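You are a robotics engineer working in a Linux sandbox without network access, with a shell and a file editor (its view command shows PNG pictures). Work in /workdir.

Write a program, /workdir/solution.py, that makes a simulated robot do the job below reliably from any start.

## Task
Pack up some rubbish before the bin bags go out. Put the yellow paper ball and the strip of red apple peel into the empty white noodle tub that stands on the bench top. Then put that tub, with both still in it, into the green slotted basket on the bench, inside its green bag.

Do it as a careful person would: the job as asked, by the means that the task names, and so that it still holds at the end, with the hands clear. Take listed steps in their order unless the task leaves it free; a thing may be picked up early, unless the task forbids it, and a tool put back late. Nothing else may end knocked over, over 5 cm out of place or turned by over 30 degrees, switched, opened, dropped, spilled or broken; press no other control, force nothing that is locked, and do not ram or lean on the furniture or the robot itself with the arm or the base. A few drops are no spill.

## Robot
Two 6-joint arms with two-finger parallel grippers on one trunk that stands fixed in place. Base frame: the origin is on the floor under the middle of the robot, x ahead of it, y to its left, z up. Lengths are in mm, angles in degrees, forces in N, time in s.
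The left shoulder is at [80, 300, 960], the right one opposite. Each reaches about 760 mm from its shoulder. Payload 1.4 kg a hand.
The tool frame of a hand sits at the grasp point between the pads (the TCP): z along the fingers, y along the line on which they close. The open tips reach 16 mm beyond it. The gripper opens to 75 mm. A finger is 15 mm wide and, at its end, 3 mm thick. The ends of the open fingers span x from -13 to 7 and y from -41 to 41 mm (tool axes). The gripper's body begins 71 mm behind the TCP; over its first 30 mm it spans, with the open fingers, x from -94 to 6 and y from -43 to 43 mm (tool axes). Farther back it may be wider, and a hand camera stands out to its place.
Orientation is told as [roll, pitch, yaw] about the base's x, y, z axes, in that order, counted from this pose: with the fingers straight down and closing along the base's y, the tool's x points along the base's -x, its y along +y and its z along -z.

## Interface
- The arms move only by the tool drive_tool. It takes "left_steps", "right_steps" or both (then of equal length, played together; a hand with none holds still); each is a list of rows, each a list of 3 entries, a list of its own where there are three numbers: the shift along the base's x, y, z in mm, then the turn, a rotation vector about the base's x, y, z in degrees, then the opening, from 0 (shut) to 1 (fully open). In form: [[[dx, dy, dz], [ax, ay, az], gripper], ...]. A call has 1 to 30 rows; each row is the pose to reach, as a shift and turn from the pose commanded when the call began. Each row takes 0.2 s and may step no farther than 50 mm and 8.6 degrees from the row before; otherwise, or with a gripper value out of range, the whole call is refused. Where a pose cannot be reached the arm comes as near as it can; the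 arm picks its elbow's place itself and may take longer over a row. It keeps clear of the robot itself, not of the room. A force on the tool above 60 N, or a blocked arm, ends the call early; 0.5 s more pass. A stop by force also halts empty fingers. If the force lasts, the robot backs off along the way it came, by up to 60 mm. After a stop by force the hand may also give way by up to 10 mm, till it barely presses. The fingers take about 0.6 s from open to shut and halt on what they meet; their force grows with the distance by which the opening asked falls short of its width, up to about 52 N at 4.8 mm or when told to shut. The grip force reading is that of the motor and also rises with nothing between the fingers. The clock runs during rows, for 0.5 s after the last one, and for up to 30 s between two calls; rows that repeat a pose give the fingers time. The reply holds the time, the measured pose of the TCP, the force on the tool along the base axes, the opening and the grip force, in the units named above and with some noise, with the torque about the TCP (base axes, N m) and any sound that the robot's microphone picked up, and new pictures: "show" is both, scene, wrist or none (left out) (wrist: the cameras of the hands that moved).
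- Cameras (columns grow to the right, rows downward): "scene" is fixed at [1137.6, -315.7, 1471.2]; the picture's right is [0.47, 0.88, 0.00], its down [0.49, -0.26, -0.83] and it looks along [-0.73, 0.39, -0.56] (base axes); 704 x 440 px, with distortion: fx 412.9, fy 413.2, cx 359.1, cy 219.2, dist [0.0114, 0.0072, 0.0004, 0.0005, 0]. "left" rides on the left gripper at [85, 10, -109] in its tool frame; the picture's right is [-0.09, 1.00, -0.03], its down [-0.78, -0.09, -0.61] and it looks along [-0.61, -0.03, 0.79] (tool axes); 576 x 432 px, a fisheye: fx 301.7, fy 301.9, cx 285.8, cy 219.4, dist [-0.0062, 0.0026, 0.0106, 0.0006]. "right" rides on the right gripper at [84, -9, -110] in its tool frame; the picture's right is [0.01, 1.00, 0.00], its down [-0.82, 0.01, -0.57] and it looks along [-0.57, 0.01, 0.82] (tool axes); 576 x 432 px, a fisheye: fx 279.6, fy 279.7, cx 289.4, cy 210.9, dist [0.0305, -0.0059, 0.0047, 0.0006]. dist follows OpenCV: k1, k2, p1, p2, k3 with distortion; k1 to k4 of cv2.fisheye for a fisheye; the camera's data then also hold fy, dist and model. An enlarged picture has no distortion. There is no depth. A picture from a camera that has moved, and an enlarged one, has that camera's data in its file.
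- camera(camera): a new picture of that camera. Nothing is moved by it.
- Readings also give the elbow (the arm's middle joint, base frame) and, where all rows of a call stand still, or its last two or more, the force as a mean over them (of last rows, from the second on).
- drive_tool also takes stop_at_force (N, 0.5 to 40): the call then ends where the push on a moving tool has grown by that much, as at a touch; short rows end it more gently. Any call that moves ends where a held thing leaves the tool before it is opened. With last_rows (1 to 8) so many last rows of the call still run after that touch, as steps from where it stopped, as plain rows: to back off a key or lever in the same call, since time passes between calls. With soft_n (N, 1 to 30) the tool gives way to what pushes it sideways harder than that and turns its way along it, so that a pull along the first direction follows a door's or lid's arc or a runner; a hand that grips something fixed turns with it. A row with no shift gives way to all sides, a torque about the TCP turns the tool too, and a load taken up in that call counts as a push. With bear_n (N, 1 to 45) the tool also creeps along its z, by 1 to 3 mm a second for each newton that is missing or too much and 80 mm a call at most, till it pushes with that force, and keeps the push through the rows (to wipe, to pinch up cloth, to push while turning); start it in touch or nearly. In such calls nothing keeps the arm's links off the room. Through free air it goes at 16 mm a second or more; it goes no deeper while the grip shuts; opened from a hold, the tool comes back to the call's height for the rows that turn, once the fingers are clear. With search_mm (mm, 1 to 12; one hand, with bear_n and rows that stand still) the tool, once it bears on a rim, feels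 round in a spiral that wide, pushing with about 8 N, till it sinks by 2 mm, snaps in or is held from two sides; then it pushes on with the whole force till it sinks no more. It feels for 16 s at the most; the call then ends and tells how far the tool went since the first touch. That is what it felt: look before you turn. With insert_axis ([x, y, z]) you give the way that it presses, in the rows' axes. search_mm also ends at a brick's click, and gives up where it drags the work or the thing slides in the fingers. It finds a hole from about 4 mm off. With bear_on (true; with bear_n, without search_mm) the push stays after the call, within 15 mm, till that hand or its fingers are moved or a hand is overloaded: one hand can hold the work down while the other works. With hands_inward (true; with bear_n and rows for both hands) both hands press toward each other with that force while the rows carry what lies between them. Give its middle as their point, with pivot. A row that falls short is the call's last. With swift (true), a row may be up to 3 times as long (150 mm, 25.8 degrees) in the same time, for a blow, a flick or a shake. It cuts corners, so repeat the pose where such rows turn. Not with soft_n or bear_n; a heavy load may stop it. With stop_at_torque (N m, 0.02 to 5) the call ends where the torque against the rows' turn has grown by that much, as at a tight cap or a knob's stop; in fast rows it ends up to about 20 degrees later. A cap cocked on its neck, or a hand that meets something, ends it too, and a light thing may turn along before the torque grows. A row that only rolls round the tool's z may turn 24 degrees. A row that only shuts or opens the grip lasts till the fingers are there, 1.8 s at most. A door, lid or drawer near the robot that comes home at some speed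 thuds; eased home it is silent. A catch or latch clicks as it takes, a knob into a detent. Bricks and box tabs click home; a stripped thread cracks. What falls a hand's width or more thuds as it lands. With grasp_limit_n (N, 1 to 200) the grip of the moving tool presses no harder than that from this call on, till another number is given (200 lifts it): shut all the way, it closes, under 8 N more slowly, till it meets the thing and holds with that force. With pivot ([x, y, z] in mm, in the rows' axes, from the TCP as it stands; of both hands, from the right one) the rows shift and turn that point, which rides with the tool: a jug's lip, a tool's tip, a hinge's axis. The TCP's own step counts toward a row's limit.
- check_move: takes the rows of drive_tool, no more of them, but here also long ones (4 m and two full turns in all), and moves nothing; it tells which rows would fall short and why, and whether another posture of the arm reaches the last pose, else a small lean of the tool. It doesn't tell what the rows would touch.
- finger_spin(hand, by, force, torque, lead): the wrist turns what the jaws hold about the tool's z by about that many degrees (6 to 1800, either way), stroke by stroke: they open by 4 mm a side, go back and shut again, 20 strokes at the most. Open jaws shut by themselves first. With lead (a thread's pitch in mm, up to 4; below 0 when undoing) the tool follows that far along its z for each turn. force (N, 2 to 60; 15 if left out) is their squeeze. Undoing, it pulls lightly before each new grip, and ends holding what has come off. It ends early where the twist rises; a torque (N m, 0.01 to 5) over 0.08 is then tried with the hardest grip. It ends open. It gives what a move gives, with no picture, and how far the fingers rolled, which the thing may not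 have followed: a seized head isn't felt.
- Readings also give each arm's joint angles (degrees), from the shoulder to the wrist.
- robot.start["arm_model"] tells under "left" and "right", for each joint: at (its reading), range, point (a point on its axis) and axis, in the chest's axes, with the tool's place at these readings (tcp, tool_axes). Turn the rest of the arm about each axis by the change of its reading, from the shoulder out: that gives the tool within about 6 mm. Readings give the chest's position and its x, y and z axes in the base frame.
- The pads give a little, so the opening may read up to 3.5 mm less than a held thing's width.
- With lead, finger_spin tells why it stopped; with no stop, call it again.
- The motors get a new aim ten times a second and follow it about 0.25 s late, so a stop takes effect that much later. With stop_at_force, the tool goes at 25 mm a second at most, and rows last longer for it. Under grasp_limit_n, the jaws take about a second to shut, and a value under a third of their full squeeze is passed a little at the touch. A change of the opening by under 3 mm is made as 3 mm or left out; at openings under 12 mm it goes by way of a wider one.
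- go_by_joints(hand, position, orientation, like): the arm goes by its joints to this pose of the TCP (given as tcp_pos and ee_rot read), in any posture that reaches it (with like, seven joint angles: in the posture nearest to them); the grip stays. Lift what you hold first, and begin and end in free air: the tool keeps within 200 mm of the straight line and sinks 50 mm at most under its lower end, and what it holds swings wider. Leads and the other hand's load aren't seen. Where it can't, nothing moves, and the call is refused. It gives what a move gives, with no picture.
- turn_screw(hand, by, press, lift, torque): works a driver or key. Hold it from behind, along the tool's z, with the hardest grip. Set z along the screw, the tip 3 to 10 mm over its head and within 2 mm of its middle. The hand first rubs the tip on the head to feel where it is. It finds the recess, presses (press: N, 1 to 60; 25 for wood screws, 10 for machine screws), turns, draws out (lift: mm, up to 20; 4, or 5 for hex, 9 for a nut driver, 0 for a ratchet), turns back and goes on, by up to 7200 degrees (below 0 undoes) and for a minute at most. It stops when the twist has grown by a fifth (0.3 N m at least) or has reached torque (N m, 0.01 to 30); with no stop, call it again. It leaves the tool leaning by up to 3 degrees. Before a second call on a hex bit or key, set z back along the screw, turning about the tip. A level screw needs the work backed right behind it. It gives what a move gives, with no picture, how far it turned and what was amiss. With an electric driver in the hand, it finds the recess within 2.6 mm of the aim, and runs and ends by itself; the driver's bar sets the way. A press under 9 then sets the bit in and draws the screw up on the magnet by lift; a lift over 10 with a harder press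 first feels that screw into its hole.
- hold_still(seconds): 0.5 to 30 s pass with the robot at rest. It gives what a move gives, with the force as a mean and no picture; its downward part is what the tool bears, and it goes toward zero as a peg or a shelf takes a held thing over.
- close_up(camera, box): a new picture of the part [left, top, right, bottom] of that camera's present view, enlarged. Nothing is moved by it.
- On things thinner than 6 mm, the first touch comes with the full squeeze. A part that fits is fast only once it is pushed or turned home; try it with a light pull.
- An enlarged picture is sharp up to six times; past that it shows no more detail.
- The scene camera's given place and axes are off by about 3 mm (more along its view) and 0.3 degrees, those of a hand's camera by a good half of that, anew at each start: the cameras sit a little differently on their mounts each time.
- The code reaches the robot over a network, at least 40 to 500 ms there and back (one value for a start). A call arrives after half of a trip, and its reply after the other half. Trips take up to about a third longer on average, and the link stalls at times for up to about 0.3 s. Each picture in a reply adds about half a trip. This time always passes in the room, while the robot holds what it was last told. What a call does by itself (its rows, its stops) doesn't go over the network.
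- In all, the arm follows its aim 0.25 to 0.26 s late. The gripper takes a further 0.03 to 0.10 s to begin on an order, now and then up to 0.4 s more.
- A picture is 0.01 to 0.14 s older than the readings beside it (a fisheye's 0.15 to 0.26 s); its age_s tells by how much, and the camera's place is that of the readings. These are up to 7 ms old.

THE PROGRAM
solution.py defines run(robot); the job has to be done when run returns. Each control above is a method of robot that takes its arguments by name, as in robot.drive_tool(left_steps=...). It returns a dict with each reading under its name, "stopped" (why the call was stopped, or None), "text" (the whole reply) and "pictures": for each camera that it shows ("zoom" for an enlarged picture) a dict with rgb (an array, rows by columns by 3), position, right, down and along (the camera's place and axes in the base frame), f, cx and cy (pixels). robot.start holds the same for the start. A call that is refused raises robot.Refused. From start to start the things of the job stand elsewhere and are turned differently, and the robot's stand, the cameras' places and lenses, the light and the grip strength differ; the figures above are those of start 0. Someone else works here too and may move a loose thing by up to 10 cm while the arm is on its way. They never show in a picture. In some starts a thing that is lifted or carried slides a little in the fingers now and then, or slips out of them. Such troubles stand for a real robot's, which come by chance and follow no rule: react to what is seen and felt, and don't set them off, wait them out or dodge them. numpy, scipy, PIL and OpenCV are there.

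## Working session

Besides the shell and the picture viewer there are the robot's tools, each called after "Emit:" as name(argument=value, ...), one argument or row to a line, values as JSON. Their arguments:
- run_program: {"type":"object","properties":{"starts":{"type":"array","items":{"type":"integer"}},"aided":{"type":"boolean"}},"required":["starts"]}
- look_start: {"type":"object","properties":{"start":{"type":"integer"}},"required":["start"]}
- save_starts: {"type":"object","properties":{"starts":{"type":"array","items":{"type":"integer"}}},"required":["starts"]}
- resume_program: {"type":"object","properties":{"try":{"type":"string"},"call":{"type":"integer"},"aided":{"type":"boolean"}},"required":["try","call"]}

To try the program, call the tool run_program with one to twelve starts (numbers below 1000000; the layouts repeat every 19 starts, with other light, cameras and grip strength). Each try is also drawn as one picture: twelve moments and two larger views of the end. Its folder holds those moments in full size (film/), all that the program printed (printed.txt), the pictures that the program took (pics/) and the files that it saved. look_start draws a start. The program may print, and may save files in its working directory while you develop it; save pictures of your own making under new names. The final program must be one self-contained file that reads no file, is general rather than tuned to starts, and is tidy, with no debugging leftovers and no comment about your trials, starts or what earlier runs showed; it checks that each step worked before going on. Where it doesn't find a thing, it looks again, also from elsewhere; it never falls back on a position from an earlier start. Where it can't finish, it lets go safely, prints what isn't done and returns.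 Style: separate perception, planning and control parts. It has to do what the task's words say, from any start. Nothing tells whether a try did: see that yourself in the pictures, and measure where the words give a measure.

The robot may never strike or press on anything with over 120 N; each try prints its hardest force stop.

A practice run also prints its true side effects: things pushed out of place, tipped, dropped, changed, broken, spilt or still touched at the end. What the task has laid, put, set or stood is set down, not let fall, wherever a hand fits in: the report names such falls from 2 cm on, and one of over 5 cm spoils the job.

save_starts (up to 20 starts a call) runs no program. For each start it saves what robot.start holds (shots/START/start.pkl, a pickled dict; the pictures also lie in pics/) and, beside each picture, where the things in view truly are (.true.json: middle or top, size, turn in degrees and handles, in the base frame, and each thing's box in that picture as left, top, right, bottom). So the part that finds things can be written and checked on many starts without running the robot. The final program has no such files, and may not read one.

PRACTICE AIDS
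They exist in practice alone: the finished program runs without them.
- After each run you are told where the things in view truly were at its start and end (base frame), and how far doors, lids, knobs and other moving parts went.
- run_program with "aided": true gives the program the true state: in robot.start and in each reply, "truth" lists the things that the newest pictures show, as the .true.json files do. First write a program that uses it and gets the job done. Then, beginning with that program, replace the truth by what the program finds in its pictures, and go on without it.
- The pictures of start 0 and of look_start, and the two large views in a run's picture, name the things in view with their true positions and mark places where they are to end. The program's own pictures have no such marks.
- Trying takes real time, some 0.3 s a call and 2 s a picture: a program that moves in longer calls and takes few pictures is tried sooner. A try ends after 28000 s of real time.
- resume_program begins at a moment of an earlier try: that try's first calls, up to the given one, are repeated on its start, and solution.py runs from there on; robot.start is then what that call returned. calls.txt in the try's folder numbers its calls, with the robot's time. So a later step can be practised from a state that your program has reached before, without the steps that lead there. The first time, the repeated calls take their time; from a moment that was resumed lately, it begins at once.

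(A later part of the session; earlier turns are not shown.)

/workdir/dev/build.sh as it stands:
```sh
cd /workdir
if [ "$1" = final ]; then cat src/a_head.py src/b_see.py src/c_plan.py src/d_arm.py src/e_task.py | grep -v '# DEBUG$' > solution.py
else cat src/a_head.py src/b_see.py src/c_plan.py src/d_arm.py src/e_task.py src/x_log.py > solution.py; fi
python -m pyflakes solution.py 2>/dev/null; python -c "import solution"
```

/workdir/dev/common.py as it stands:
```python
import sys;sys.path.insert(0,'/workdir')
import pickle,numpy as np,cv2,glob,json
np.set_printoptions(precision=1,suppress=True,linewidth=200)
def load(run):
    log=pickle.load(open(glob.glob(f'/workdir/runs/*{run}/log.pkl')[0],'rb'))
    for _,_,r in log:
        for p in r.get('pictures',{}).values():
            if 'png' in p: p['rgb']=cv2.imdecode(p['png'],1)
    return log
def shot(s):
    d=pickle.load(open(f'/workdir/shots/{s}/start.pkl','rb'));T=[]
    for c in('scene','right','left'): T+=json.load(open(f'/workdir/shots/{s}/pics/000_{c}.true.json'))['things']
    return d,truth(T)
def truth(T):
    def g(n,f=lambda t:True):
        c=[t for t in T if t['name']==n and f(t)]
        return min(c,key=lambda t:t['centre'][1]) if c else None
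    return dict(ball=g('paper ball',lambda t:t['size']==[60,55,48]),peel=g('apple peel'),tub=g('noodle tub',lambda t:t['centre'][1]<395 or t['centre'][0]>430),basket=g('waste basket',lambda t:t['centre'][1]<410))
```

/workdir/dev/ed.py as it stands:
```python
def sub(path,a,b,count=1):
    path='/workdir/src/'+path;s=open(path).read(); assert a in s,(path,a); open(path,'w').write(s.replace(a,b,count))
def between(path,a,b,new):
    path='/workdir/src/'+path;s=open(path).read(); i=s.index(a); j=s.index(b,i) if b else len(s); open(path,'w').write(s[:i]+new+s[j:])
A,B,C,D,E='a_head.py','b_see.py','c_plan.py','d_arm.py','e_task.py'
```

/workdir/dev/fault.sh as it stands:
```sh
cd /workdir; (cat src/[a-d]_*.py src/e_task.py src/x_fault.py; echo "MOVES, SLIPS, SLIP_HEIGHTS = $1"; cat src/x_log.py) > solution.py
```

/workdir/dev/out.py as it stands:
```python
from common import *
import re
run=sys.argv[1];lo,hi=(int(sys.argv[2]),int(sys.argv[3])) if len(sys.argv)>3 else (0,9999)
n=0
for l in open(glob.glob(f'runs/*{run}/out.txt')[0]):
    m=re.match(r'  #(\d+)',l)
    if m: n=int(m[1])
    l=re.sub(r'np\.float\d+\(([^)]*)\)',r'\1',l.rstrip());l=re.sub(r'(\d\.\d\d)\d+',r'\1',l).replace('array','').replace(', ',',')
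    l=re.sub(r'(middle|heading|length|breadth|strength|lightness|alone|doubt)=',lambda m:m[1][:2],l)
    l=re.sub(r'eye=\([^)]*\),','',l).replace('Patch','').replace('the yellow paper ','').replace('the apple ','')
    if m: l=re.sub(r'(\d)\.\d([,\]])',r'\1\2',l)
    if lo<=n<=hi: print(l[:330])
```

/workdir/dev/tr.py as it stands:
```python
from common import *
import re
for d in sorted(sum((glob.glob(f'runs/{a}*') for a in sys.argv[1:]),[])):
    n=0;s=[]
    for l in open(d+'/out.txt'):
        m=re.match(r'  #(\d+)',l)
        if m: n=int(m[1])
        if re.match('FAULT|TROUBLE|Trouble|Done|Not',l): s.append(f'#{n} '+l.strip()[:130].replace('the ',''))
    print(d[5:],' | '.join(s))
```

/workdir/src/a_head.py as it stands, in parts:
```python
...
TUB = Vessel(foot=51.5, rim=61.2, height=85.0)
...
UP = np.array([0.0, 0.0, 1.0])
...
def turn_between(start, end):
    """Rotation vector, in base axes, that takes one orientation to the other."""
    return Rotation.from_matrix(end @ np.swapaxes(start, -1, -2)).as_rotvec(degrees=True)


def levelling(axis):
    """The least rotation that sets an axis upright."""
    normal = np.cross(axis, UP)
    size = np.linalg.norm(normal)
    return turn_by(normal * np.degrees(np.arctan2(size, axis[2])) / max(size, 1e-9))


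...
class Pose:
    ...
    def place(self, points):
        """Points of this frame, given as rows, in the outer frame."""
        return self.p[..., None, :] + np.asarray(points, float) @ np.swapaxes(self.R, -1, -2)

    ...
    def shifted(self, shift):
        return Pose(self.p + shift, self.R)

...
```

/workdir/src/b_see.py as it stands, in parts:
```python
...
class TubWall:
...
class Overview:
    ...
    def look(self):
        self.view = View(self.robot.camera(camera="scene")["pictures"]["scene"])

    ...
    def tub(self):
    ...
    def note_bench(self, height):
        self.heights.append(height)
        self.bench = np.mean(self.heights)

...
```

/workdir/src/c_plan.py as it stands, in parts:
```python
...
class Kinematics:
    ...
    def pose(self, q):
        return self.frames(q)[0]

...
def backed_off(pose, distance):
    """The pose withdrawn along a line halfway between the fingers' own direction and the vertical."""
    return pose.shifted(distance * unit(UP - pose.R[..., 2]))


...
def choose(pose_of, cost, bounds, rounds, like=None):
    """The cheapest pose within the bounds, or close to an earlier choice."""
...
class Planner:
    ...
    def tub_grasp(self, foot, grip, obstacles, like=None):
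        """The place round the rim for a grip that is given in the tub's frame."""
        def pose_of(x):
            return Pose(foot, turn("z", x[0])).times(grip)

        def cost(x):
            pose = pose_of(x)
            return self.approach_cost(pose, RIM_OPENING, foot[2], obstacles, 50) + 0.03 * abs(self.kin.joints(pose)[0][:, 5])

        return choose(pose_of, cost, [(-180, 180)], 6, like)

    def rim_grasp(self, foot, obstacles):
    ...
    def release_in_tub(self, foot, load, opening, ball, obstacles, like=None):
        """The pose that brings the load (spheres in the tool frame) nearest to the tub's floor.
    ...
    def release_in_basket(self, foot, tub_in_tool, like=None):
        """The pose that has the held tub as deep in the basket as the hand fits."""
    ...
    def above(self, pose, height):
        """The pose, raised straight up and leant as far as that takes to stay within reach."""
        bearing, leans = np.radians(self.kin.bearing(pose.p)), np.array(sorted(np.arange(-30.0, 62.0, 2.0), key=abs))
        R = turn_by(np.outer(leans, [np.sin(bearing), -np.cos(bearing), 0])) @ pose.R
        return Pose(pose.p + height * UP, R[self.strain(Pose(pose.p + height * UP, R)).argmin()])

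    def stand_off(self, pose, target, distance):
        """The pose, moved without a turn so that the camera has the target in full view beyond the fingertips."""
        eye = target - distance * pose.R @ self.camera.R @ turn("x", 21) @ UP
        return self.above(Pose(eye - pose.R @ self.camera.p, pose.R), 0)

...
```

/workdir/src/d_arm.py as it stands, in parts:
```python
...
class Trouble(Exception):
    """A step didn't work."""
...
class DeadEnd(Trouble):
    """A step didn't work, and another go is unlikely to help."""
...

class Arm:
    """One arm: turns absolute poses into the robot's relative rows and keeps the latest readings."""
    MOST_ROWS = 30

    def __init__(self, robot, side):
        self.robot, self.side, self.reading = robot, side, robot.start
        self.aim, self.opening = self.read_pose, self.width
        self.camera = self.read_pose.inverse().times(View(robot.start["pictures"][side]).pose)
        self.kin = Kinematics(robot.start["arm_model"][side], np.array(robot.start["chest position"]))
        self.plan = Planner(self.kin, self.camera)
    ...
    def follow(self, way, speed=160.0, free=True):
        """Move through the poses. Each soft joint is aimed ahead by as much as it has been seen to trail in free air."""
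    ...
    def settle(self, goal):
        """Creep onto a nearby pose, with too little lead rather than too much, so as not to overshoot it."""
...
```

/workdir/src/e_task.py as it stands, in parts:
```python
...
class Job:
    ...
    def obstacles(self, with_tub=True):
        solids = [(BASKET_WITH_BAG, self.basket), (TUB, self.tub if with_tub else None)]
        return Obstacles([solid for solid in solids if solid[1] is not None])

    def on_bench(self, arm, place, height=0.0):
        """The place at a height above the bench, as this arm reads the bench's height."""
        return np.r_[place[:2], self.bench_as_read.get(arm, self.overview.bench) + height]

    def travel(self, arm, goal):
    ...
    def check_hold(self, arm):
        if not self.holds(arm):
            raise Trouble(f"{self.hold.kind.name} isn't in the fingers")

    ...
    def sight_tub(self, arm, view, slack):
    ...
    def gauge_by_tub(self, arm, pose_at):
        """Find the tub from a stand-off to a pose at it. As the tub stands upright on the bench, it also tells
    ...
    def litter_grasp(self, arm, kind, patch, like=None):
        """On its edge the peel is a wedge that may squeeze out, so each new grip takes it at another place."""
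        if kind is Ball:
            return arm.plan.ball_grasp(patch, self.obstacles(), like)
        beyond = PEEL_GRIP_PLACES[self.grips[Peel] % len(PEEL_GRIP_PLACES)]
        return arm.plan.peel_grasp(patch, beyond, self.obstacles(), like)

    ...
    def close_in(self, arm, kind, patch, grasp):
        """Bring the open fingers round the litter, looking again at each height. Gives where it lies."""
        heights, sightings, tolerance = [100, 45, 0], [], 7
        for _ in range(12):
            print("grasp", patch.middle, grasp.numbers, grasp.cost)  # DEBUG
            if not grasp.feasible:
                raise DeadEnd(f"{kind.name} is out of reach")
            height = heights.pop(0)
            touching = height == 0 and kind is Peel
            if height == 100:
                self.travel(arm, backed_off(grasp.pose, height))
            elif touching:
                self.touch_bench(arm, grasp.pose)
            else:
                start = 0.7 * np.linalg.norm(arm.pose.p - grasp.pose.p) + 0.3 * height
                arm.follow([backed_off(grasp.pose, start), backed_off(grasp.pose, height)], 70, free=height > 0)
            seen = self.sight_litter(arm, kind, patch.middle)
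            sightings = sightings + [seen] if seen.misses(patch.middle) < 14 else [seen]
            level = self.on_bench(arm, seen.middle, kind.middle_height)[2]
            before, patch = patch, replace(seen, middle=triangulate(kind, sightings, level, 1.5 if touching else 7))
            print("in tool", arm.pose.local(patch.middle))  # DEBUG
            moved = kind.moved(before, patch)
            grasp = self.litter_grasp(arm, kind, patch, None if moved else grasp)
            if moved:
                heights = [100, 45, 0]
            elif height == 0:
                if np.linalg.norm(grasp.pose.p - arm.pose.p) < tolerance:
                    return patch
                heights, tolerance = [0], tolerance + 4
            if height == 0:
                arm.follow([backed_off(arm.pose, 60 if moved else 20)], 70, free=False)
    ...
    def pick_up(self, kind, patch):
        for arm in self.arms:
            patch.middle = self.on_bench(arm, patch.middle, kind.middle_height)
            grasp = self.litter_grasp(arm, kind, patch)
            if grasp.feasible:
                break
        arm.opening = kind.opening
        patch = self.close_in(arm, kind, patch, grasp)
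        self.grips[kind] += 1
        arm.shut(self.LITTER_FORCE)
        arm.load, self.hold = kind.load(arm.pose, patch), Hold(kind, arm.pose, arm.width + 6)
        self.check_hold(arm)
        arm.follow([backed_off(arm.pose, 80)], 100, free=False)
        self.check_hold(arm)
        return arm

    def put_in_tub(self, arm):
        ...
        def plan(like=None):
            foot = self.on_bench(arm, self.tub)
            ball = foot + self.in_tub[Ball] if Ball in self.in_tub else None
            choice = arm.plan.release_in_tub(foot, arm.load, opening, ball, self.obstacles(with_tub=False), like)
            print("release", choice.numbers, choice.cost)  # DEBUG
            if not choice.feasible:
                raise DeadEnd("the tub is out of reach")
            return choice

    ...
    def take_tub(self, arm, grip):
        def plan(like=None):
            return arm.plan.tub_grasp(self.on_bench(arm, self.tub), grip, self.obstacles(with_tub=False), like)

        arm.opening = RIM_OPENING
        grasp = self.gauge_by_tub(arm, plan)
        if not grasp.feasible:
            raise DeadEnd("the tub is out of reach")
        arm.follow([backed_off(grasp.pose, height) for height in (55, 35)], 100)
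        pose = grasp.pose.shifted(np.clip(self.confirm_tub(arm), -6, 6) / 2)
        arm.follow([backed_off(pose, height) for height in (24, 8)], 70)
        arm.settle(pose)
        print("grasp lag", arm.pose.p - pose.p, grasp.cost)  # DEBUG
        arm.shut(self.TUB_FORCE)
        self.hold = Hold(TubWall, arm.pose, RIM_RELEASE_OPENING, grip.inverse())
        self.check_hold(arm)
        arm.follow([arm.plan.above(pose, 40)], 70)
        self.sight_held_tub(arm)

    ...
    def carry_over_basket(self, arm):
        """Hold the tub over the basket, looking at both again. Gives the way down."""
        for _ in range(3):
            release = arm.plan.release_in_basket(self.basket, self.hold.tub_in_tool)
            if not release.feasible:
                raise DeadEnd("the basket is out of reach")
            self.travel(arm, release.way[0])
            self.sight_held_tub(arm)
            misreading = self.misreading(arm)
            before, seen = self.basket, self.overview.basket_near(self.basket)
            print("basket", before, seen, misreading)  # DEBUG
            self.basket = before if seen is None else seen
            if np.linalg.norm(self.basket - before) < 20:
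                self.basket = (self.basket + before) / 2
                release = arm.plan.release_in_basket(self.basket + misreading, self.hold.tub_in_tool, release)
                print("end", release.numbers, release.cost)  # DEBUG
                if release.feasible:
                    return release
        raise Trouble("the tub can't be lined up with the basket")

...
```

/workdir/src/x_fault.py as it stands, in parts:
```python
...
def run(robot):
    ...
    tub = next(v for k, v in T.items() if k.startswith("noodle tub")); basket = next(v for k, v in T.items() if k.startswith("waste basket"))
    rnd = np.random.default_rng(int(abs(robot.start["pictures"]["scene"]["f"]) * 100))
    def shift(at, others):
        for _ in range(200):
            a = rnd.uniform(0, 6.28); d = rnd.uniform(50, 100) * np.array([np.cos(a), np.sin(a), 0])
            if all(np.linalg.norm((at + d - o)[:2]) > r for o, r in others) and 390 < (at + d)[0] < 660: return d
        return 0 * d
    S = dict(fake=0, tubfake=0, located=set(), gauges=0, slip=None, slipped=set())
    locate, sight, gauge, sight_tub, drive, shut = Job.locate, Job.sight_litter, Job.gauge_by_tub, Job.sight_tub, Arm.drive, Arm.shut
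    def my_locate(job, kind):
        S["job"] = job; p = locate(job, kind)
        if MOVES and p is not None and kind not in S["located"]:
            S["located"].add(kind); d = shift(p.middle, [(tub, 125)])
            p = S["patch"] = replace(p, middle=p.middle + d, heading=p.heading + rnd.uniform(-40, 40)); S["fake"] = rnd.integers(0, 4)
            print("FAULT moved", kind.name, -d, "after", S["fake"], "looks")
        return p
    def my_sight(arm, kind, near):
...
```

```bash
cd /workdir; python dev/out.py 020_start26 78 148 | cut -c1-150
```

```text
  #78 t134.8 r n6 d[-8,-7,106] p[583,-217,841] r[1,-17,31] F[-0,0,-2] w13.8 g7.8
FAULT moved tub [ 6.3 77.3 -0. ] after 1 looks
release [ -6.7 -33.2  28.4  27.3  25.9 -20.3] 16.36
  #79 t138.1 r n10 d[-184,126,82] p[404,-93,931] r[-20,-23,62] F[5,3,-0] w13.6 g7.6
   foot [481.  -95.1 750.8] skew [-0.6 -1.7  0. ]
release [ -6.7 -33.2  28.4  27.3  25.9 -20.3] 16.36
  #81 t141.0 r n8 d[86,-6,-72] p[484,-99,865] r[-16,-25,61] F[-6,-2,0] w13.6 g6.7
sight right [496.2 -14.2 749.5] [-0.6 -1.6 57.3] 0.79
   shift [14.3 78.4 -1.3]
TROUBLE the tub has been moved
  #83 t144.4 r n8 d[0,0,0] p[484,-99,865] r[-16,-25,61] F[-4,-1,-0] w13.6 g7.6
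  #84 t146.0 r n4 d[-3,-2,43] p[483,-100,899] r[-16,-24,61] F[0,-0,-2] w13.6 g7.3
  #85 t148.8 r n10 d[103,-114,-96] p[589,-213,816] r[1,-18,31] F[-11,-1,-0] w13.6 g7.5
  #86 t150.8 r n6 d[6,8,-40] p[594,-209,776] r[1,-17,31] F[-9,-2,1] w13.6 g7.3
  #87 t152.2 r n3 d[1,0,-12] p[597,-208,768] r[1,-18,31] F[-2,-0,2] w13.6 g7.4
  #88 t153.5 r n2 d[0,0,0] p[597,-209,768] r[1,-18,31] F[2,-0,2] w19.5 g0.0
  #89 t154.9 r n2 d[0,0,0] p[599,-209,768] r[0,-18,31] F[-6,-1,2] w39.7 g0.1
  #90 t157.1 r n7 d[-5,-7,75] p[587,-213,822] r[1,-17,31] F[-1,-0,-1] w39.7 g0.0
  #91 t159.2 r n6 d[-3,-1,71] p[586,-213,897] r[-0,-23,32] F[14,3,1] w39.7 g0.0
  #92 t163.0 r n15 d[-311,-89,212] p[279,-300,1119] r[-0,-35,0] F[1,1,4] w39.7 g0.0
survey [486.  -18.6 750.7] [525.8 293.  750.7]
locate (mi([ 596.8,-210.8, 757.7]),he-143.37,le45.88,br9.40,hue=43.18,st1.11,li-1.25,al0.95,unevenness=0.03,do0.00)
grasp [ 596.8 -210.8  757.8] [26.6 20.5 -1.8] 4.72
  #98 t170.6 r n16 d[313,92,-256] p[587,-213,866] r[-0,-19,36] F[-5,-1,1] w39.7 g0.1
sight peel [(mi([ 598.5,-211.5, 757.8]),he-145.54,le35.86,br10.24,hue=23.84,st0.83,li-1.22,al0.95,unevenness=0.08,do0.00)]
in tool [ 28.4  -1.9 105.7]
grasp [ 598.5 -211.5  757.8] [25.  20.8 -1.6] 4.78
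  #100 t173.1 r n6 d[7,1,-58] p[597,-210,812] r[-0,-19,34] F[-10,-1,-0] w39.7 g0.1
sight peel [(mi([ 596.4,-212.3, 757.8]),he-145.65,le31.97,br10.17,hue=28.17,st0.91,li-1.36,al0.91,unevenness=0.09,do0.00)]
in tool [20.1  0.7 51.2]
grasp [ 597.3 -211.9  757.4] [24.6 20.6 -1.5] 4.61
  #102 t175.9 r n7 d[9,5,-37] p[606,-205,771] r[0,-19,34] F[-9,-1,1] w39.7 g0.1
  #103 t177.3 r n3 d[1,-1,3] p[608,-206,769] r[-0,-19,33] F[6,-0,1] w39.7 g0.0
touch 2 3.76 [3.4 0.3 1.9]
  #104 t179.0 r n4 d[1,1,-3] p[607,-205,769] r[-0,-20,34] F[7,0,1] w39.7 g0.0
touch 8 1.86 [3.3 0.7 1.7]
sight peel [(mi([ 593. ,-213.9, 757.4]),he-145.85,le25.60,br9.79,hue=31.05,st0.98,li-1.54,al0.79,unevenness=0.20,do0.12)]
in tool [19.3  1.8  4.2]
  #106 t181.1 r n4 d[-4,-3,26] p[602,-207,784] r[-0,-19,33] F[4,0,-1] w39.7 g0.0
grasp [ 593.4 -213.8  758.4] [24.5 19.8 -1.5] 4.20
  #107 t182.7 r n4 d[-2,-1,-25] p[601,-208,771] r[0,-18,33] F[-11,-0,0] w39.7 g0.1
  #108 t184.1 r n3 d[-1,1,-2] p[602,-207,771] r[-0,-19,33] F[6,1,1] w39.7 g0.2
touch 2 2.96 [2.  0.8 3. ]
  #109 t185.6 r n4 d[-2,-1,-13] p[603,-208,768] r[-0,-19,33] F[7,0,5] w39.7 g0.5
touch 8 2.96 [ 2.1  0.1 -0.1]
  #110 t187.3 r n4 d[-0,0,-7] p[602,-208,768] r[-0,-19,33] F[-13,-2,6] w39.7 g0.0
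touch 14 -0.13 [ 1.9  0.  -0.6]
sight peel [(mi([ 590.6,-216.7, 758.4]),he-146.01,le23.88,br9.47,hue=32.98,st1.05,li-1.59,al0.75,unevenness=0.16,do0.60)]
in tool [14.1  0.7  6.5]
  #112 t191.0 r n2 d[0,0,0] p[599,-204,767] r[1,-19,33] F[-1,0,6] w9.9 g20.0
  #113 t193.2 r n7 d[-8,-6,108] p[588,-213,843] r[0,-18,33] F[-0,0,-2] w9.9 g20.4
release [ -6.  -33.3  29.7  16.6  31.1 -19.1] 15.93
  #114 t197.0 r n12 d[-186,193,80] p[404,-22,931] r[-19,-28,60] F[4,3,0] w9.9 g20.2
sight right [494.6 -15.3 750.2] [-0.7 -1.5 57.3] 0.94
   foot [492.3 -20.1 748.9] skew [-2.1 -1.   0. ]
release [ -6.  -33.3  29.7  16.6  31.1 -19.1] 15.97
  #116 t200.2 r n8 d[100,5,-67] p[501,-18,869] r[-18,-30,59] F[-4,-3,0] w9.9 g19.9
sight right [492.2 -16.4 748.8] [-0.1 -0.1 57.3] 0.96
   shift [-0.2  3.6 -0.1]
  #118 t203.0 r n7 d[4,-10,-67] p[509,-26,807] r[-18,-31,59] F[-0,-0,2] w9.9 g19.9
  #119 t204.6 r n4 d[7,-13,-17] p[516,-37,789] r[-19,-30,59] F[-1,0,1] w9.9 g20.6
release lag [ 0.6 -0.7 -0.7]
  #120 t205.9 r n2 d[0,0,0] p[516,-38,788] r[-19,-30,59] F[-2,-1,1] w15.8 g0.0
  #121 t207.5 r n4 d[-7,20,30] p[508,-25,803] r[-17,-30,58] F[4,4,-3] w15.8 g0.0
  #122 t208.8 r n2 d[0,0,0] p[508,-24,803] r[-18,-30,58] F[-0,-0,-2] w27.8 g0.0
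  #123 t210.8 r n6 d[-7,5,64] p[500,-19,865] r[-18,-30,58] F[0,-0,-2] w25.0 g0.0
  #124 t215.1 r n17 d[-28,57,31] p[475,40,912] r[-14,7,124] F[1,2,1] w25.0 g0.1
sight right [489.6 -24.1 751.4] [-0.4  0.4 57.3] 1.0
areas 2127.02 413.08 340.18
in tub {'ball': ([-11.2, 14.6, 28. ]),'peel': ([ 26.4,-22.9, 11. ])}
  #126 t221.4 r n24 d[-197,-341,209] p[279,-299,1118] r[0,-35,-0] F[1,1,3] w25.0 g0.0
survey [488.  -23.2 750.4] [525.2 292.8 750.4]
  #130 t228.0 l n16 d[167,-322,-176] p[446,-19,943] r[6,-19,-45] F[-6,5,-3] w45.1 g0.0
sight left [489.2 -23.5 749.5] [ 0.8  2.3 57.2] 1.0
   foot [491.8 -15.7 750.1] skew [ 2.3 -0.8  0. ]
  #132 t230.9 l n7 d[-3,-36,-83] p[445,-57,868] r[4,-19,-44] F[-0,-0,2] w45.1 g0.0
sight left [492.7 -17.3 753.1] [-0.4 -1.1 57.3] 0.94
   shift [ 0.2 -3.3  3. ]
  #134 t233.2 l n4 d[5,-2,-26] p[449,-60,841] r[4,-20,-44] F[0,-0,2] w45.1 g0.0
  #135 t234.6 l n3 d[3,-2,-8] p[448,-61,831] r[4,-19,-44] F[-4,5,-0] w45.1 g0.0
grasp lag [-2.   0.1 -2.6] 0.00
  #136 t238.2 l n2 d[0,0,0] p[450,-62,829] r[4,-19,-44] F[-3,3,0] w3.0 g21.7
  #137 t240.2 l n6 d[2,0,56] p[450,-60,868] r[4,-19,-44] F[-0,-0,-3] w3.0 g21.7
held [ 5.1 -2.8  1. ] [-4.1  0.2 -0.1] 0.77
  #139 t248.1 l n30 d[49,302,204] p[499,239,1088] r[-1,-28,-6] F[-1,-0,-1] w3.0 g22.0
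held [-1.   0.1  0.6] [ 0.3 -0.3  0.1] 0.84
basket [525.2 292.8 750.4] [528.8 290.2 750.3] [0. 0. 0.]
end [ -9.1   1.1  78.4  -3.9 -12.8 -17.4] 35.94
  #143 t256.4 l n26 d[6,10,-209] p[514,248,886] r[-13,-19,-4] F[-0,0,2] w3.0 g21.2
end lag [5.3 0.5 3.3]
  #144 t257.8 l n2 d[0,0,0] p[512,249,881] r[-14,-18,-4] F[1,-0,1] w14.1 g0.1
  #145 t261.7 l n16 d[-9,-12,222] p[500,238,1090] r[-1,-28,-11] F[-1,1,-4] w14.1 g0.0
  #146 t266.2 l n18 d[51,4,-57] p[548,244,1041] r[20,8,-94] F[-6,2,-4] w75.0 g0.1
areas 2473.34 189.90 123.05
in basket [-8.9  5.5 26. ] [10.3 13.3 54.8] 0.95 [<class '<run_path>.Ball'>,<class '<run_path>.Peel'>]
  #148 t271.7 l n20 d[-271,57,77] p[280,300,1118] r[-0,-35,0] F[1,0,4] w75.0 g0.1
Done.
```

```bash
cd /workdir/dev; python - <<'X'
from ed import *
between(E,'    def gauge_by_tub(self, arm, pose_at):','    def inspect_tub','''    def gauge_by_tub(self, arm, pose):
        """Find the tub from a stand-off to a pose at it, and tell whether it is still in its place.

        As it stands upright on the bench, it also shows how the hand is really turned and how high the arm reads the bench.
        """
        expected = self.on_bench(arm, self.tub)
        self.travel(arm, arm.plan.stand_off(pose, expected + 55 * UP, 260))
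        seen = self.sight_tub(arm, arm.look(), 7)
        righting = levelling(seen.axis)
        arm.kin.skew = righting @ arm.kin.skew
        self.tub = arm.pose.p + righting @ (seen.foot - arm.pose.p)
        print("   foot", self.tub, "skew", turn_between(np.eye(3), arm.kin.skew))  # DEBUG
        if np.linalg.norm(self.tub - expected) > 30:
            return False
        self.bench_as_read[arm] = self.tub[2]
        self.overview.note_bench(self.tub[2])
        return True

    def line_up_with_tub(self, arm, plan):
        """Go to the start of a planned way down to the tub. Gives that plan, and the rim's small shift as seen from there."""
        for _ in range(5):
            choice = plan().required(TubWall.name)
            if not self.gauge_by_tub(arm, choice.pose):
                continue
            choice = plan(choice).required(TubWall.name)
            arm.follow([backed_off(choice.way[0], 20), choice.way[0]], 100)
            seen = self.sight_tub(arm, arm.look(), 2)
            shift = seen.foot + TUB.height * (seen.axis - UP) - self.on_bench(arm, self.tub)
            print("   shift", shift)  # DEBUG
            if np.linalg.norm(shift[:2]) < 20:
                return choice, shift
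            self.tub = self.tub + shift
        raise Trouble("the tub's place is in doubt")

''')
X
grep -n "def put_in_tub" -B2 -A3 ../src/e_task.py >/dev/null
```

```text
(no output)
```

```bash
cd /workdir/dev; python - <<'X'
from ed import *
sub(E,'choice = plan().required(TubWall.name)','choice = in_reach(plan(), "the tub")')
sub(E,'choice = plan(choice).required(TubWall.name)','choice = in_reach(plan(choice), "the tub")')
sub(E,'arm.follow([backed_off(choice.way[0], 20), choice.way[0]], 100)','arm.follow([arm.plan.above(choice.way[0], 20), choice.way[0]], 100)')
sub(D,'''class Arm:
''','''def in_reach(choice, name):
    if not choice.feasible:
        raise DeadEnd(f"{name} is out of reach")
    return choice


class Arm:
''')
sub(E,'''            if not grasp.feasible:
                raise DeadEnd(f"{kind.name} is out of reach")
            height = heights.pop(0)''','''            height = heights.pop(0)''')
sub(E,'grasp = self.litter_grasp(arm, kind, patch, None if moved else grasp)','grasp = in_reach(self.litter_grasp(arm, kind, patch, None if moved else grasp), kind.name)')
sub(E,'patch = self.close_in(arm, kind, patch, grasp)','patch = self.close_in(arm, kind, patch, in_reach(grasp, kind.name))')
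between(E,'            choice = arm.plan.release_in_tub(','        self.check_hold(arm)\n        arm.follow(release.way[1:-1]','''            return arm.plan.release_in_tub(foot, arm.load, opening, ball, self.obstacles(with_tub=False), like)

        release, _ = self.line_up_with_tub(arm, plan)
        print("release", release.numbers, release.cost)  # DEBUG
''')
between(E,'        grasp = self.gauge_by_tub(arm, plan)','        arm.settle(pose)\n        print("grasp lag"','''        grasp, shift = self.line_up_with_tub(arm, plan)
        *way, pose = [pose.shifted(np.clip(shift, -6, 6) / 2) for pose in grasp.way[1:]]
        arm.follow(way, 70)
''')
sub(C,'''        return choose(pose_of, cost, [(-180, 180)], 6, like)
''','''        grasp = choose(pose_of, cost, [(-180, 180)], 6, like)
        return replace(grasp, way=[backed_off(grasp.pose, height) for height in (35, 24, 8, 0)])
''')
sub(E,'''            release = arm.plan.release_in_basket(self.basket, self.hold.tub_in_tool)
            if not release.feasible:
                raise DeadEnd("the basket is out of reach")
''','''            release = in_reach(arm.plan.release_in_basket(self.basket, self.hold.tub_in_tool), "the basket")
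''')
X
cd ..; sed -i 's/Job.gauge_by_tub/Job.line_up_with_tub/g' src/x_fault.py; sh dev/build.sh; sed -n '/def put_in_tub/,/def sight_held_tub/p' src/e_task.py;  sh dev/fault.sh "False, ('Ball','Peel','TubWall'), (15,110)"
```

```text
    def put_in_tub(self, arm):
        opening = self.hold.opening

        def plan(like=None):
            foot = self.on_bench(arm, self.tub)
            ball = foot + self.in_tub[Ball] if Ball in self.in_tub else None
            return arm.plan.release_in_tub(foot, arm.load, opening, ball, self.obstacles(with_tub=False), like)

        release, _ = self.line_up_with_tub(arm, plan)
        print("release", release.numbers, release.cost)  # DEBUG
        self.check_hold(arm)
        arm.follow(release.way[1:-1], 70, free=False)
        arm.settle(release.pose)
        print("release lag", arm.pose.p - release.pose.p)  # DEBUG
        self.let_go(arm)
        arm.follow([release.way[-2]], 70, free=False)
        arm.open(opening + 12)
        arm.opening = arm.width - 4
        arm.follow(release.way[-3::-1], 100, free=False)

    def bin_litter(self, kind):
        """Get it into the tub. A peel that has been let go and shows nowhere may lie under the ball, so that passes."""
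        patch = self.locate(kind)
        if patch is not None:
            self.put_in_tub(self.pick_up(kind, patch))
            self.inspect_tub()
            if kind not in self.in_tub:
                raise Trouble(f"{kind.name} doesn't show in the tub")
        elif kind not in self.in_tub and not (kind is Peel and kind in self.let_go_at):
            raise DeadEnd(f"{kind.name} wasn't found")

    # The tub

    def take_tub(self, arm, grip):
        def plan(like=None):
            return arm.plan.tub_grasp(self.on_bench(arm, self.tub), grip, self.obstacles(with_tub=False), like)

        arm.opening = RIM_OPENING
        grasp, shift = self.line_up_with_tub(arm, plan)
        *way, pose = [pose.shifted(np.clip(shift, -6, 6) / 2) for pose in grasp.way[1:]]
        arm.follow(way, 70)
        arm.settle(pose)
        print("grasp lag", arm.pose.p - pose.p, grasp.cost)  # DEBUG
        arm.shut(self.TUB_FORCE)
        self.hold = Hold(TubWall, arm.pose, RIM_RELEASE_OPENING, grip.inverse())
        self.check_hold(arm)
        arm.follow([arm.plan.above(pose, 40)], 70)
        self.sight_held_tub(arm)

    def sight_held_tub(self, arm):
```

Emit:
run_program(
  starts=[21,24,27,30,33,36],
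  aided=true,
)

```text
start 21: the program ran to its end; ended at 247 s after 119 calls; force stops 0; side effects: none; picture: runs/021_start21/film.png
truly, at the start (base frame, mm): paper ball middle [569.0, -157.0, 775.0], turned -133.0 degrees; noodle tub middle [462.0, -33.0, 794.0], turned -42.0 degrees; apple peel middle [600.0, -316.0, 756.0], turned -34.0 degrees; waste basket middle [581.0, 207.0, 856.0], turned 45.0 degrees; black bin's bag middle [392.0, 436.0, 896.0]; black waste bin middle [389.0, 441.0, 871.0], turned 45.0 degrees; black bin's bag drawstring middle [393.0, 439.0, 920.0]; green basket's bag middle [579.0, 208.0, 890.0]; green basket's bag drawstring middle [581.0, 216.0, 892.0]; waste basket middle [673.0, 468.0, 856.0], turned 45.0 degrees
truly, at the end (base frame, mm): paper ball middle [466.0, -39.0, 779.0], turned -136.0 degrees; noodle tub middle [471.0, -57.0, 794.0], turned -45.0 degrees; waste basket middle [581.0, 207.0, 856.0], turned 45.0 degrees; black bin's bag drawstring middle [393.0, 439.0, 919.0]; black bin's bag middle [392.0, 436.0, 896.0]; black waste bin middle [389.0, 441.0, 871.0], turned 45.0 degrees; green basket's bag drawstring middle [581.0, 216.0, 892.0]; green basket's bag middle [579.0, 208.0, 890.0]
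truly, parts that move: spray bottle trigger turns from 0 (shut) to 20 (open) degrees: -0 at the start, -0 to -0 on the way, -0 at the end

start 24: the program ran to its end; ended at 185 s after 115 calls; force stops 0; side effects: none; picture: runs/021_start24/film.png
truly, at the start (base frame, mm): paper ball middle [574.0, -15.0, 789.0], turned 139.0 degrees; noodle tub middle [403.0, 118.0, 807.0], turned -176.0 degrees; apple peel middle [469.0, 5.0, 770.0], turned -69.0 degrees; waste basket middle [510.0, 340.0, 870.0], turned 42.0 degrees; green basket's bag middle [509.0, 341.0, 903.0]; green basket's bag drawstring middle [511.0, 350.0, 904.0]; black bin's bag middle [334.0, 580.0, 910.0]; black waste bin middle [332.0, 584.0, 885.0], turned 42.0 degrees; black bin's bag drawstring middle [335.0, 583.0, 934.0]; outer folded bag strip middle [658.0, 177.0, 777.0], its own corners [[539.0, 151.0, 765.0], [619.0, 62.0, 765.0], [698.0, 133.0, 765.0], [618.0, 222.0, 765.0]], 37% lying open; bin bag roll middle [673.0, 190.0, 784.0], turned -48.0 degrees; inner folded bag strip middle [672.0, 190.0, 781.0], its own corners [[619.0, 223.0, 765.0], [699.0, 134.0, 765.0], [715.0, 148.0, 766.0], [635.0, 237.0, 766.0]], 15% lying open; waste basket middle [617.0, 596.0, 870.0], turned 42.0 degrees
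truly, at the end (base frame, mm): paper ball middle [432.0, 98.0, 793.0], turned 131.0 degrees; noodle tub middle [413.0, 103.0, 807.0], turned -172.0 degrees; apple peel middle [392.0, 131.0, 772.0], turned -144.0 degrees; waste basket middle [510.0, 340.0, 870.0], turned 42.0 degrees; green basket's bag middle [509.0, 341.0, 903.0]; green basket's bag drawstring middle [510.0, 350.0, 903.0]; black bin's bag drawstring middle [335.0, 583.0, 934.0]; black bin's bag middle [334.0, 580.0, 910.0]; black waste bin middle [332.0, 584.0, 885.0], turned 42.0 degrees
truly, parts that move: spray bottle trigger turns from 0 (shut) to 20 (open) degrees: -0 at the start, -0 to -0 on the way, -0 at the end

start 27: the program ran to its end; ended at 205 s after 122 calls; force stops 0; side effects: none; picture: runs/021_start27/film.png
truly, at the start (base frame, mm): paper ball middle [651.0, -103.0, 789.0], turned 21.0 degrees; noodle tub middle [473.0, 57.0, 808.0], turned 68.0 degrees; apple peel middle [456.0, -62.0, 771.0], turned -52.0 degrees; waste basket middle [563.0, 265.0, 871.0], turned 44.0 degrees; black bin's bag middle [377.0, 496.0, 911.0]; black waste bin middle [374.0, 501.0, 885.0], turned 44.0 degrees; black bin's bag drawstring middle [378.0, 499.0, 934.0]; green basket's bag middle [562.0, 266.0, 904.0]; green basket's bag drawstring middle [564.0, 274.0, 907.0]; waste basket middle [658.0, 525.0, 871.0], turned 44.0 degrees
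truly, at the end (base frame, mm): paper ball middle [487.0, 47.0, 793.0], turned 52.0 degrees; noodle tub middle [477.0, 54.0, 808.0], turned 56.0 degrees; apple peel middle [460.0, 82.0, 775.0], turned 50.0 degrees; waste basket middle [563.0, 265.0, 871.0], turned 44.0 degrees; black bin's bag drawstring middle [378.0, 499.0, 934.0]; black bin's bag middle [377.0, 496.0, 911.0]; black waste bin middle [374.0, 501.0, 885.0], turned 44.0 degrees; green basket's bag drawstring middle [564.0, 274.0, 907.0]; green basket's bag middle [562.0, 266.0, 904.0]; noodle tub middle [376.0, 493.0, 814.0], turned 84.0 degrees
truly, parts that move: spray bottle trigger turns from 0 (shut) to 20 (open) degrees: -0 at the start, -0 to -0 on the way, -0 at the end

start 30: the program ran to its end; ended at 183 s after 114 calls; force stops 0; side effects: none; picture: runs/021_start30/film.png
truly, at the start (base frame, mm): paper ball middle [670.0, -35.0, 786.0], turned -107.0 degrees; noodle tub middle [497.0, 118.0, 805.0], turned -40.0 degrees; apple peel middle [415.0, 48.0, 768.0], turned -147.0 degrees; waste basket middle [540.0, 350.0, 868.0], turned 42.0 degrees; green basket's bag middle [539.0, 351.0, 901.0]; green basket's bag drawstring middle [541.0, 359.0, 904.0]; black bin's bag middle [365.0, 590.0, 908.0]; black waste bin middle [362.0, 594.0, 882.0], turned 42.0 degrees; black bin's bag drawstring middle [366.0, 593.0, 931.0]; outer folded bag strip middle [688.0, 187.0, 774.0], its own corners [[569.0, 161.0, 763.0], [648.0, 71.0, 763.0], [728.0, 143.0, 763.0], [648.0, 232.0, 763.0]], 37% lying open; bin bag roll middle [703.0, 200.0, 781.0], turned -48.0 degrees; inner folded bag strip middle [702.0, 200.0, 779.0], its own corners [[649.0, 233.0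, 763.0], [729.0, 143.0, 763.0], [745.0, 157.0, 763.0], [665.0, 247.0, 763.0]], 15% lying open
truly, at the end (base frame, mm): paper ball middle [471.0, 144.0, 790.0], turned -99.0 degrees; noodle tub middle [483.0, 126.0, 805.0], turned -42.0 degrees; waste basket middle [540.0, 350.0, 868.0], turned 42.0 degrees; green basket's bag middle [539.0, 351.0, 901.0]; green basket's bag drawstring middle [541.0, 359.0, 904.0]; black bin's bag drawstring middle [366.0, 593.0, 931.0]; black bin's bag middle [365.0, 590.0, 908.0]; black waste bin middle [362.0, 594.0, 882.0], turned 42.0 degrees
truly, parts that move: spray bottle trigger turns from 0 (shut) to 20 (open) degrees: -0 at the start, -0 to -0 on the way, -0 at the end

start 33: the program ran to its end; ended at 209 s after 122 calls; force stops 0; side effects: none; picture: runs/021_start33/film.png
truly, at the start (base frame, mm): paper ball middle [700.0, -309.0, 783.0], turned 127.0 degrees; noodle tub middle [619.0, -183.0, 802.0], turned 116.0 degrees; apple peel middle [523.0, -237.0, 764.0], turned -68.0 degrees; waste basket middle [595.0, 167.0, 864.0], turned 42.0 degrees; black bin's bag middle [417.0, 405.0, 904.0]; black waste bin middle [415.0, 409.0, 879.0], turned 42.0 degrees; black bin's bag drawstring middle [418.0, 408.0, 928.0]; noodle tub middle [416.0, 402.0, 807.0], turned 82.0 degrees; greasy napkin middle [417.0, 400.0, 799.0], turned 167.0 degrees; green basket's bag middle [594.0, 167.0, 898.0]; green basket's bag drawstring middle [596.0, 176.0, 899.0]; waste basket middle [700.0, 423.0, 864.0], turned 42.0 degrees; outer folded bag strip middle [744.0, 4.0, 771.0], its own corners [[625.0, -23.0, 759.0], [705.0, -111.0, 759.0], [785.0, -40.0, 760.0], [704.0, 49.0, 760.0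]], 37% lying open; bin bag roll middle [758.0, 18.0, 778.0], turned -48.0 degrees; inner folded bag strip middle [758.0, 18.0, 775.0], its own corners [[704.0, 50.0, 760.0], [785.0, -39.0, 760.0], [801.0, -25.0, 760.0], [720.0, 64.0, 760.0]], 15% lying open
truly, at the end (base frame, mm): paper ball middle [605.0, -154.0, 787.0], turned 165.0 degrees; noodle tub middle [614.0, -168.0, 802.0], turned 125.0 degrees; apple peel middle [638.0, -184.0, 767.0], turned 54.0 degrees; waste basket middle [595.0, 167.0, 864.0], turned 42.0 degrees; black bin's bag drawstring middle [418.0, 408.0, 927.0]; black bin's bag middle [417.0, 405.0, 904.0]; black waste bin middle [415.0, 409.0, 879.0], turned 42.0 degrees; noodle tub middle [415.0, 403.0, 806.0], turned 82.0 degrees; greasy napkin middle [416.0, 402.0, 798.0], turned 167.0 degrees; green basket's bag drawstring middle [596.0, 176.0, 898.0]; green basket's bag middle [594.0, 167.0, 897.0]

start 36: the program ran to its end; ended at 217 s after 125 calls; force stops 0; side effects: none; picture: runs/021_start36/film.png
truly, at the start (base frame, mm): paper ball middle [635.0, -83.0, 783.0], turned -6.0 degrees; noodle tub middle [444.0, 82.0, 802.0], turned 122.0 degrees; apple peel middle [557.0, -191.0, 764.0], turned 60.0 degrees; waste basket middle [519.0, 284.0, 864.0], turned 45.0 degrees; green basket's bag middle [517.0, 284.0, 898.0]; black bin's bag middle [328.0, 512.0, 904.0]; green basket's bag drawstring middle [519.0, 293.0, 900.0]; black waste bin middle [325.0, 516.0, 879.0], turned 45.0 degrees; black bin's bag drawstring middle [329.0, 514.0, 928.0]; waste basket middle [609.0, 546.0, 864.0], turned 45.0 degrees; outer folded bag strip middle [676.0, 130.0, 771.0], its own corners [[559.0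, 97.0, 759.0], [644.0, 12.0, 759.0], [719.0, 89.0, 760.0], [634.0, 173.0, 760.0]], 37% lying open; bin bag roll middle [690.0, 144.0, 778.0], turned -45.0 degrees; inner folded bag strip middle [690.0, 144.0, 775.0], its own corners [[635.0, 173.0, 760.0], [720.0, 89.0, 760.0], [735.0, 104.0, 760.0], [650.0, 188.0, 760.0]], 15% lying open
truly, at the end (base frame, mm): paper ball middle [451.0, 67.0, 787.0], turned 56.0 degrees; noodle tub middle [459.0, 58.0, 802.0], turned 119.0 degrees; waste basket middle [519.0, 284.0, 864.0], turned 45.0 degrees; black bin's bag drawstring middle [329.0, 514.0, 928.0]; black bin's bag middle [328.0, 512.0, 904.0]; green basket's bag drawstring middle [519.0, 294.0, 899.0]; green basket's bag middle [517.0, 285.0, 898.0]; black waste bin middle [325.0, 516.0, 879.0], turned 45.0 degrees
truly, parts that move: spray bottle trigger turns from 0 (shut) to 20 (open) degrees: -0 at the start, -0 to -0 on the way, -0 at the end
```

```bash
cd /workdir; sh dev/build.sh; python dev/tr.py 021
```

```text
021_start21 #17 FAULT slip yellow paper ball 112.79999999999995 | #19 TROUBLE slipped | #61 FAULT slip apple peel 101.79999999999995 | #63 TROUBLE slipped | #111 FAULT slip tub 92.70000000000005 | #113 TROUBLE slipped | #119 Done.
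021_start24 #17 FAULT slip yellow paper ball 97.39999999999998 | #19 TROUBLE slipped | #60 FAULT slip apple peel 62.39999999999998 | #62 TROUBLE slipped | #107 FAULT slip tub 98.10000000000002 | #109 TROUBLE slipped | #115 Done.
021_start27 #17 FAULT slip yellow paper ball 100.30000000000007 | #19 TROUBLE slipped | #60 FAULT slip apple peel 30.600000000000023 | #62 TROUBLE slipped | #107 FAULT slip tub 15.899999999999977 | #109 TROUBLE slipped | #122 Done.
021_start30 #16 FAULT slip yellow paper ball 52.200000000000045 | #18 TROUBLE slipped | #59 FAULT slip apple peel 72.39999999999998 | #61 TROUBLE slipped | #106 FAULT slip tub 34.59999999999991 | #108 TROUBLE slipped | #114 Done.
021_start33 #16 FAULT slip yellow paper ball 64.79999999999995 | #18 TROUBLE slipped | #68 FAULT slip apple peel 80.29999999999995 | #70 TROUBLE slipped | #113 FAULT slip tub 30.09999999999991 | #115 TROUBLE slipped | #122 Done.
021_start36 #16 FAULT slip yellow paper ball 11.100000000000023 | #18 TROUBLE slipped | #67 FAULT slip apple peel 56.799999999999955 | #69 TROUBLE slipped | #117 FAULT slip tub 100.5 | #119 TROUBLE slipped | #125 Done.
```

```bash
cd /workdir; ls; ls dev dev/src 2>/dev/null; wc -l dev/src/* src/* 2>/dev/null; cat dev/build.sh; cat dev/fault.sh
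```

```text
dev
old
pics
runs
shots
solution.py
src
start0
view
dev:
bare.py
bas1.py
bas2.py
bas3.py
bask.py
build.sh
cal1.py
col.py
common.py
crop.py
drop.py
ed.py
ends.py
ev.py
fault.sh
fitv.py
grips.py
handview.py
held.py
intub.py
intub2.py
jam.py
k.py
kin0.py
lit1.py
lit2.py
mont.py
opt.py
out.py
ov.py
pics.py
prof.py
reloc.py
s1.py
t1.py
t2.py
tr.py
track.py
tub1.py
tub2.py
  140 src/a_head.py
  511 src/b_see.py
  435 src/c_plan.py
  137 src/d_arm.py
   65 src/e_aided.py
  454 src/e_task.py
   31 src/x_drop.py
   44 src/x_edge.py
   51 src/x_fault.py
   27 src/x_log.py
 1895 total
cd /workdir
if [ "$1" = final ]; then cat src/a_head.py src/b_see.py src/c_plan.py src/d_arm.py src/e_task.py | grep -v '# DEBUG$' > solution.py
else cat src/a_head.py src/b_see.py src/c_plan.py src/d_arm.py src/e_task.py src/x_log.py > solution.py; fi
python -m pyflakes solution.py 2>/dev/null; python -c "import solution"
cd /workdir; (cat src/[a-d]_*.py src/e_task.py src/x_fault.py; echo "MOVES, SLIPS, SLIP_HEIGHTS = $1"; cat src/x_log.py) > solution.py
```

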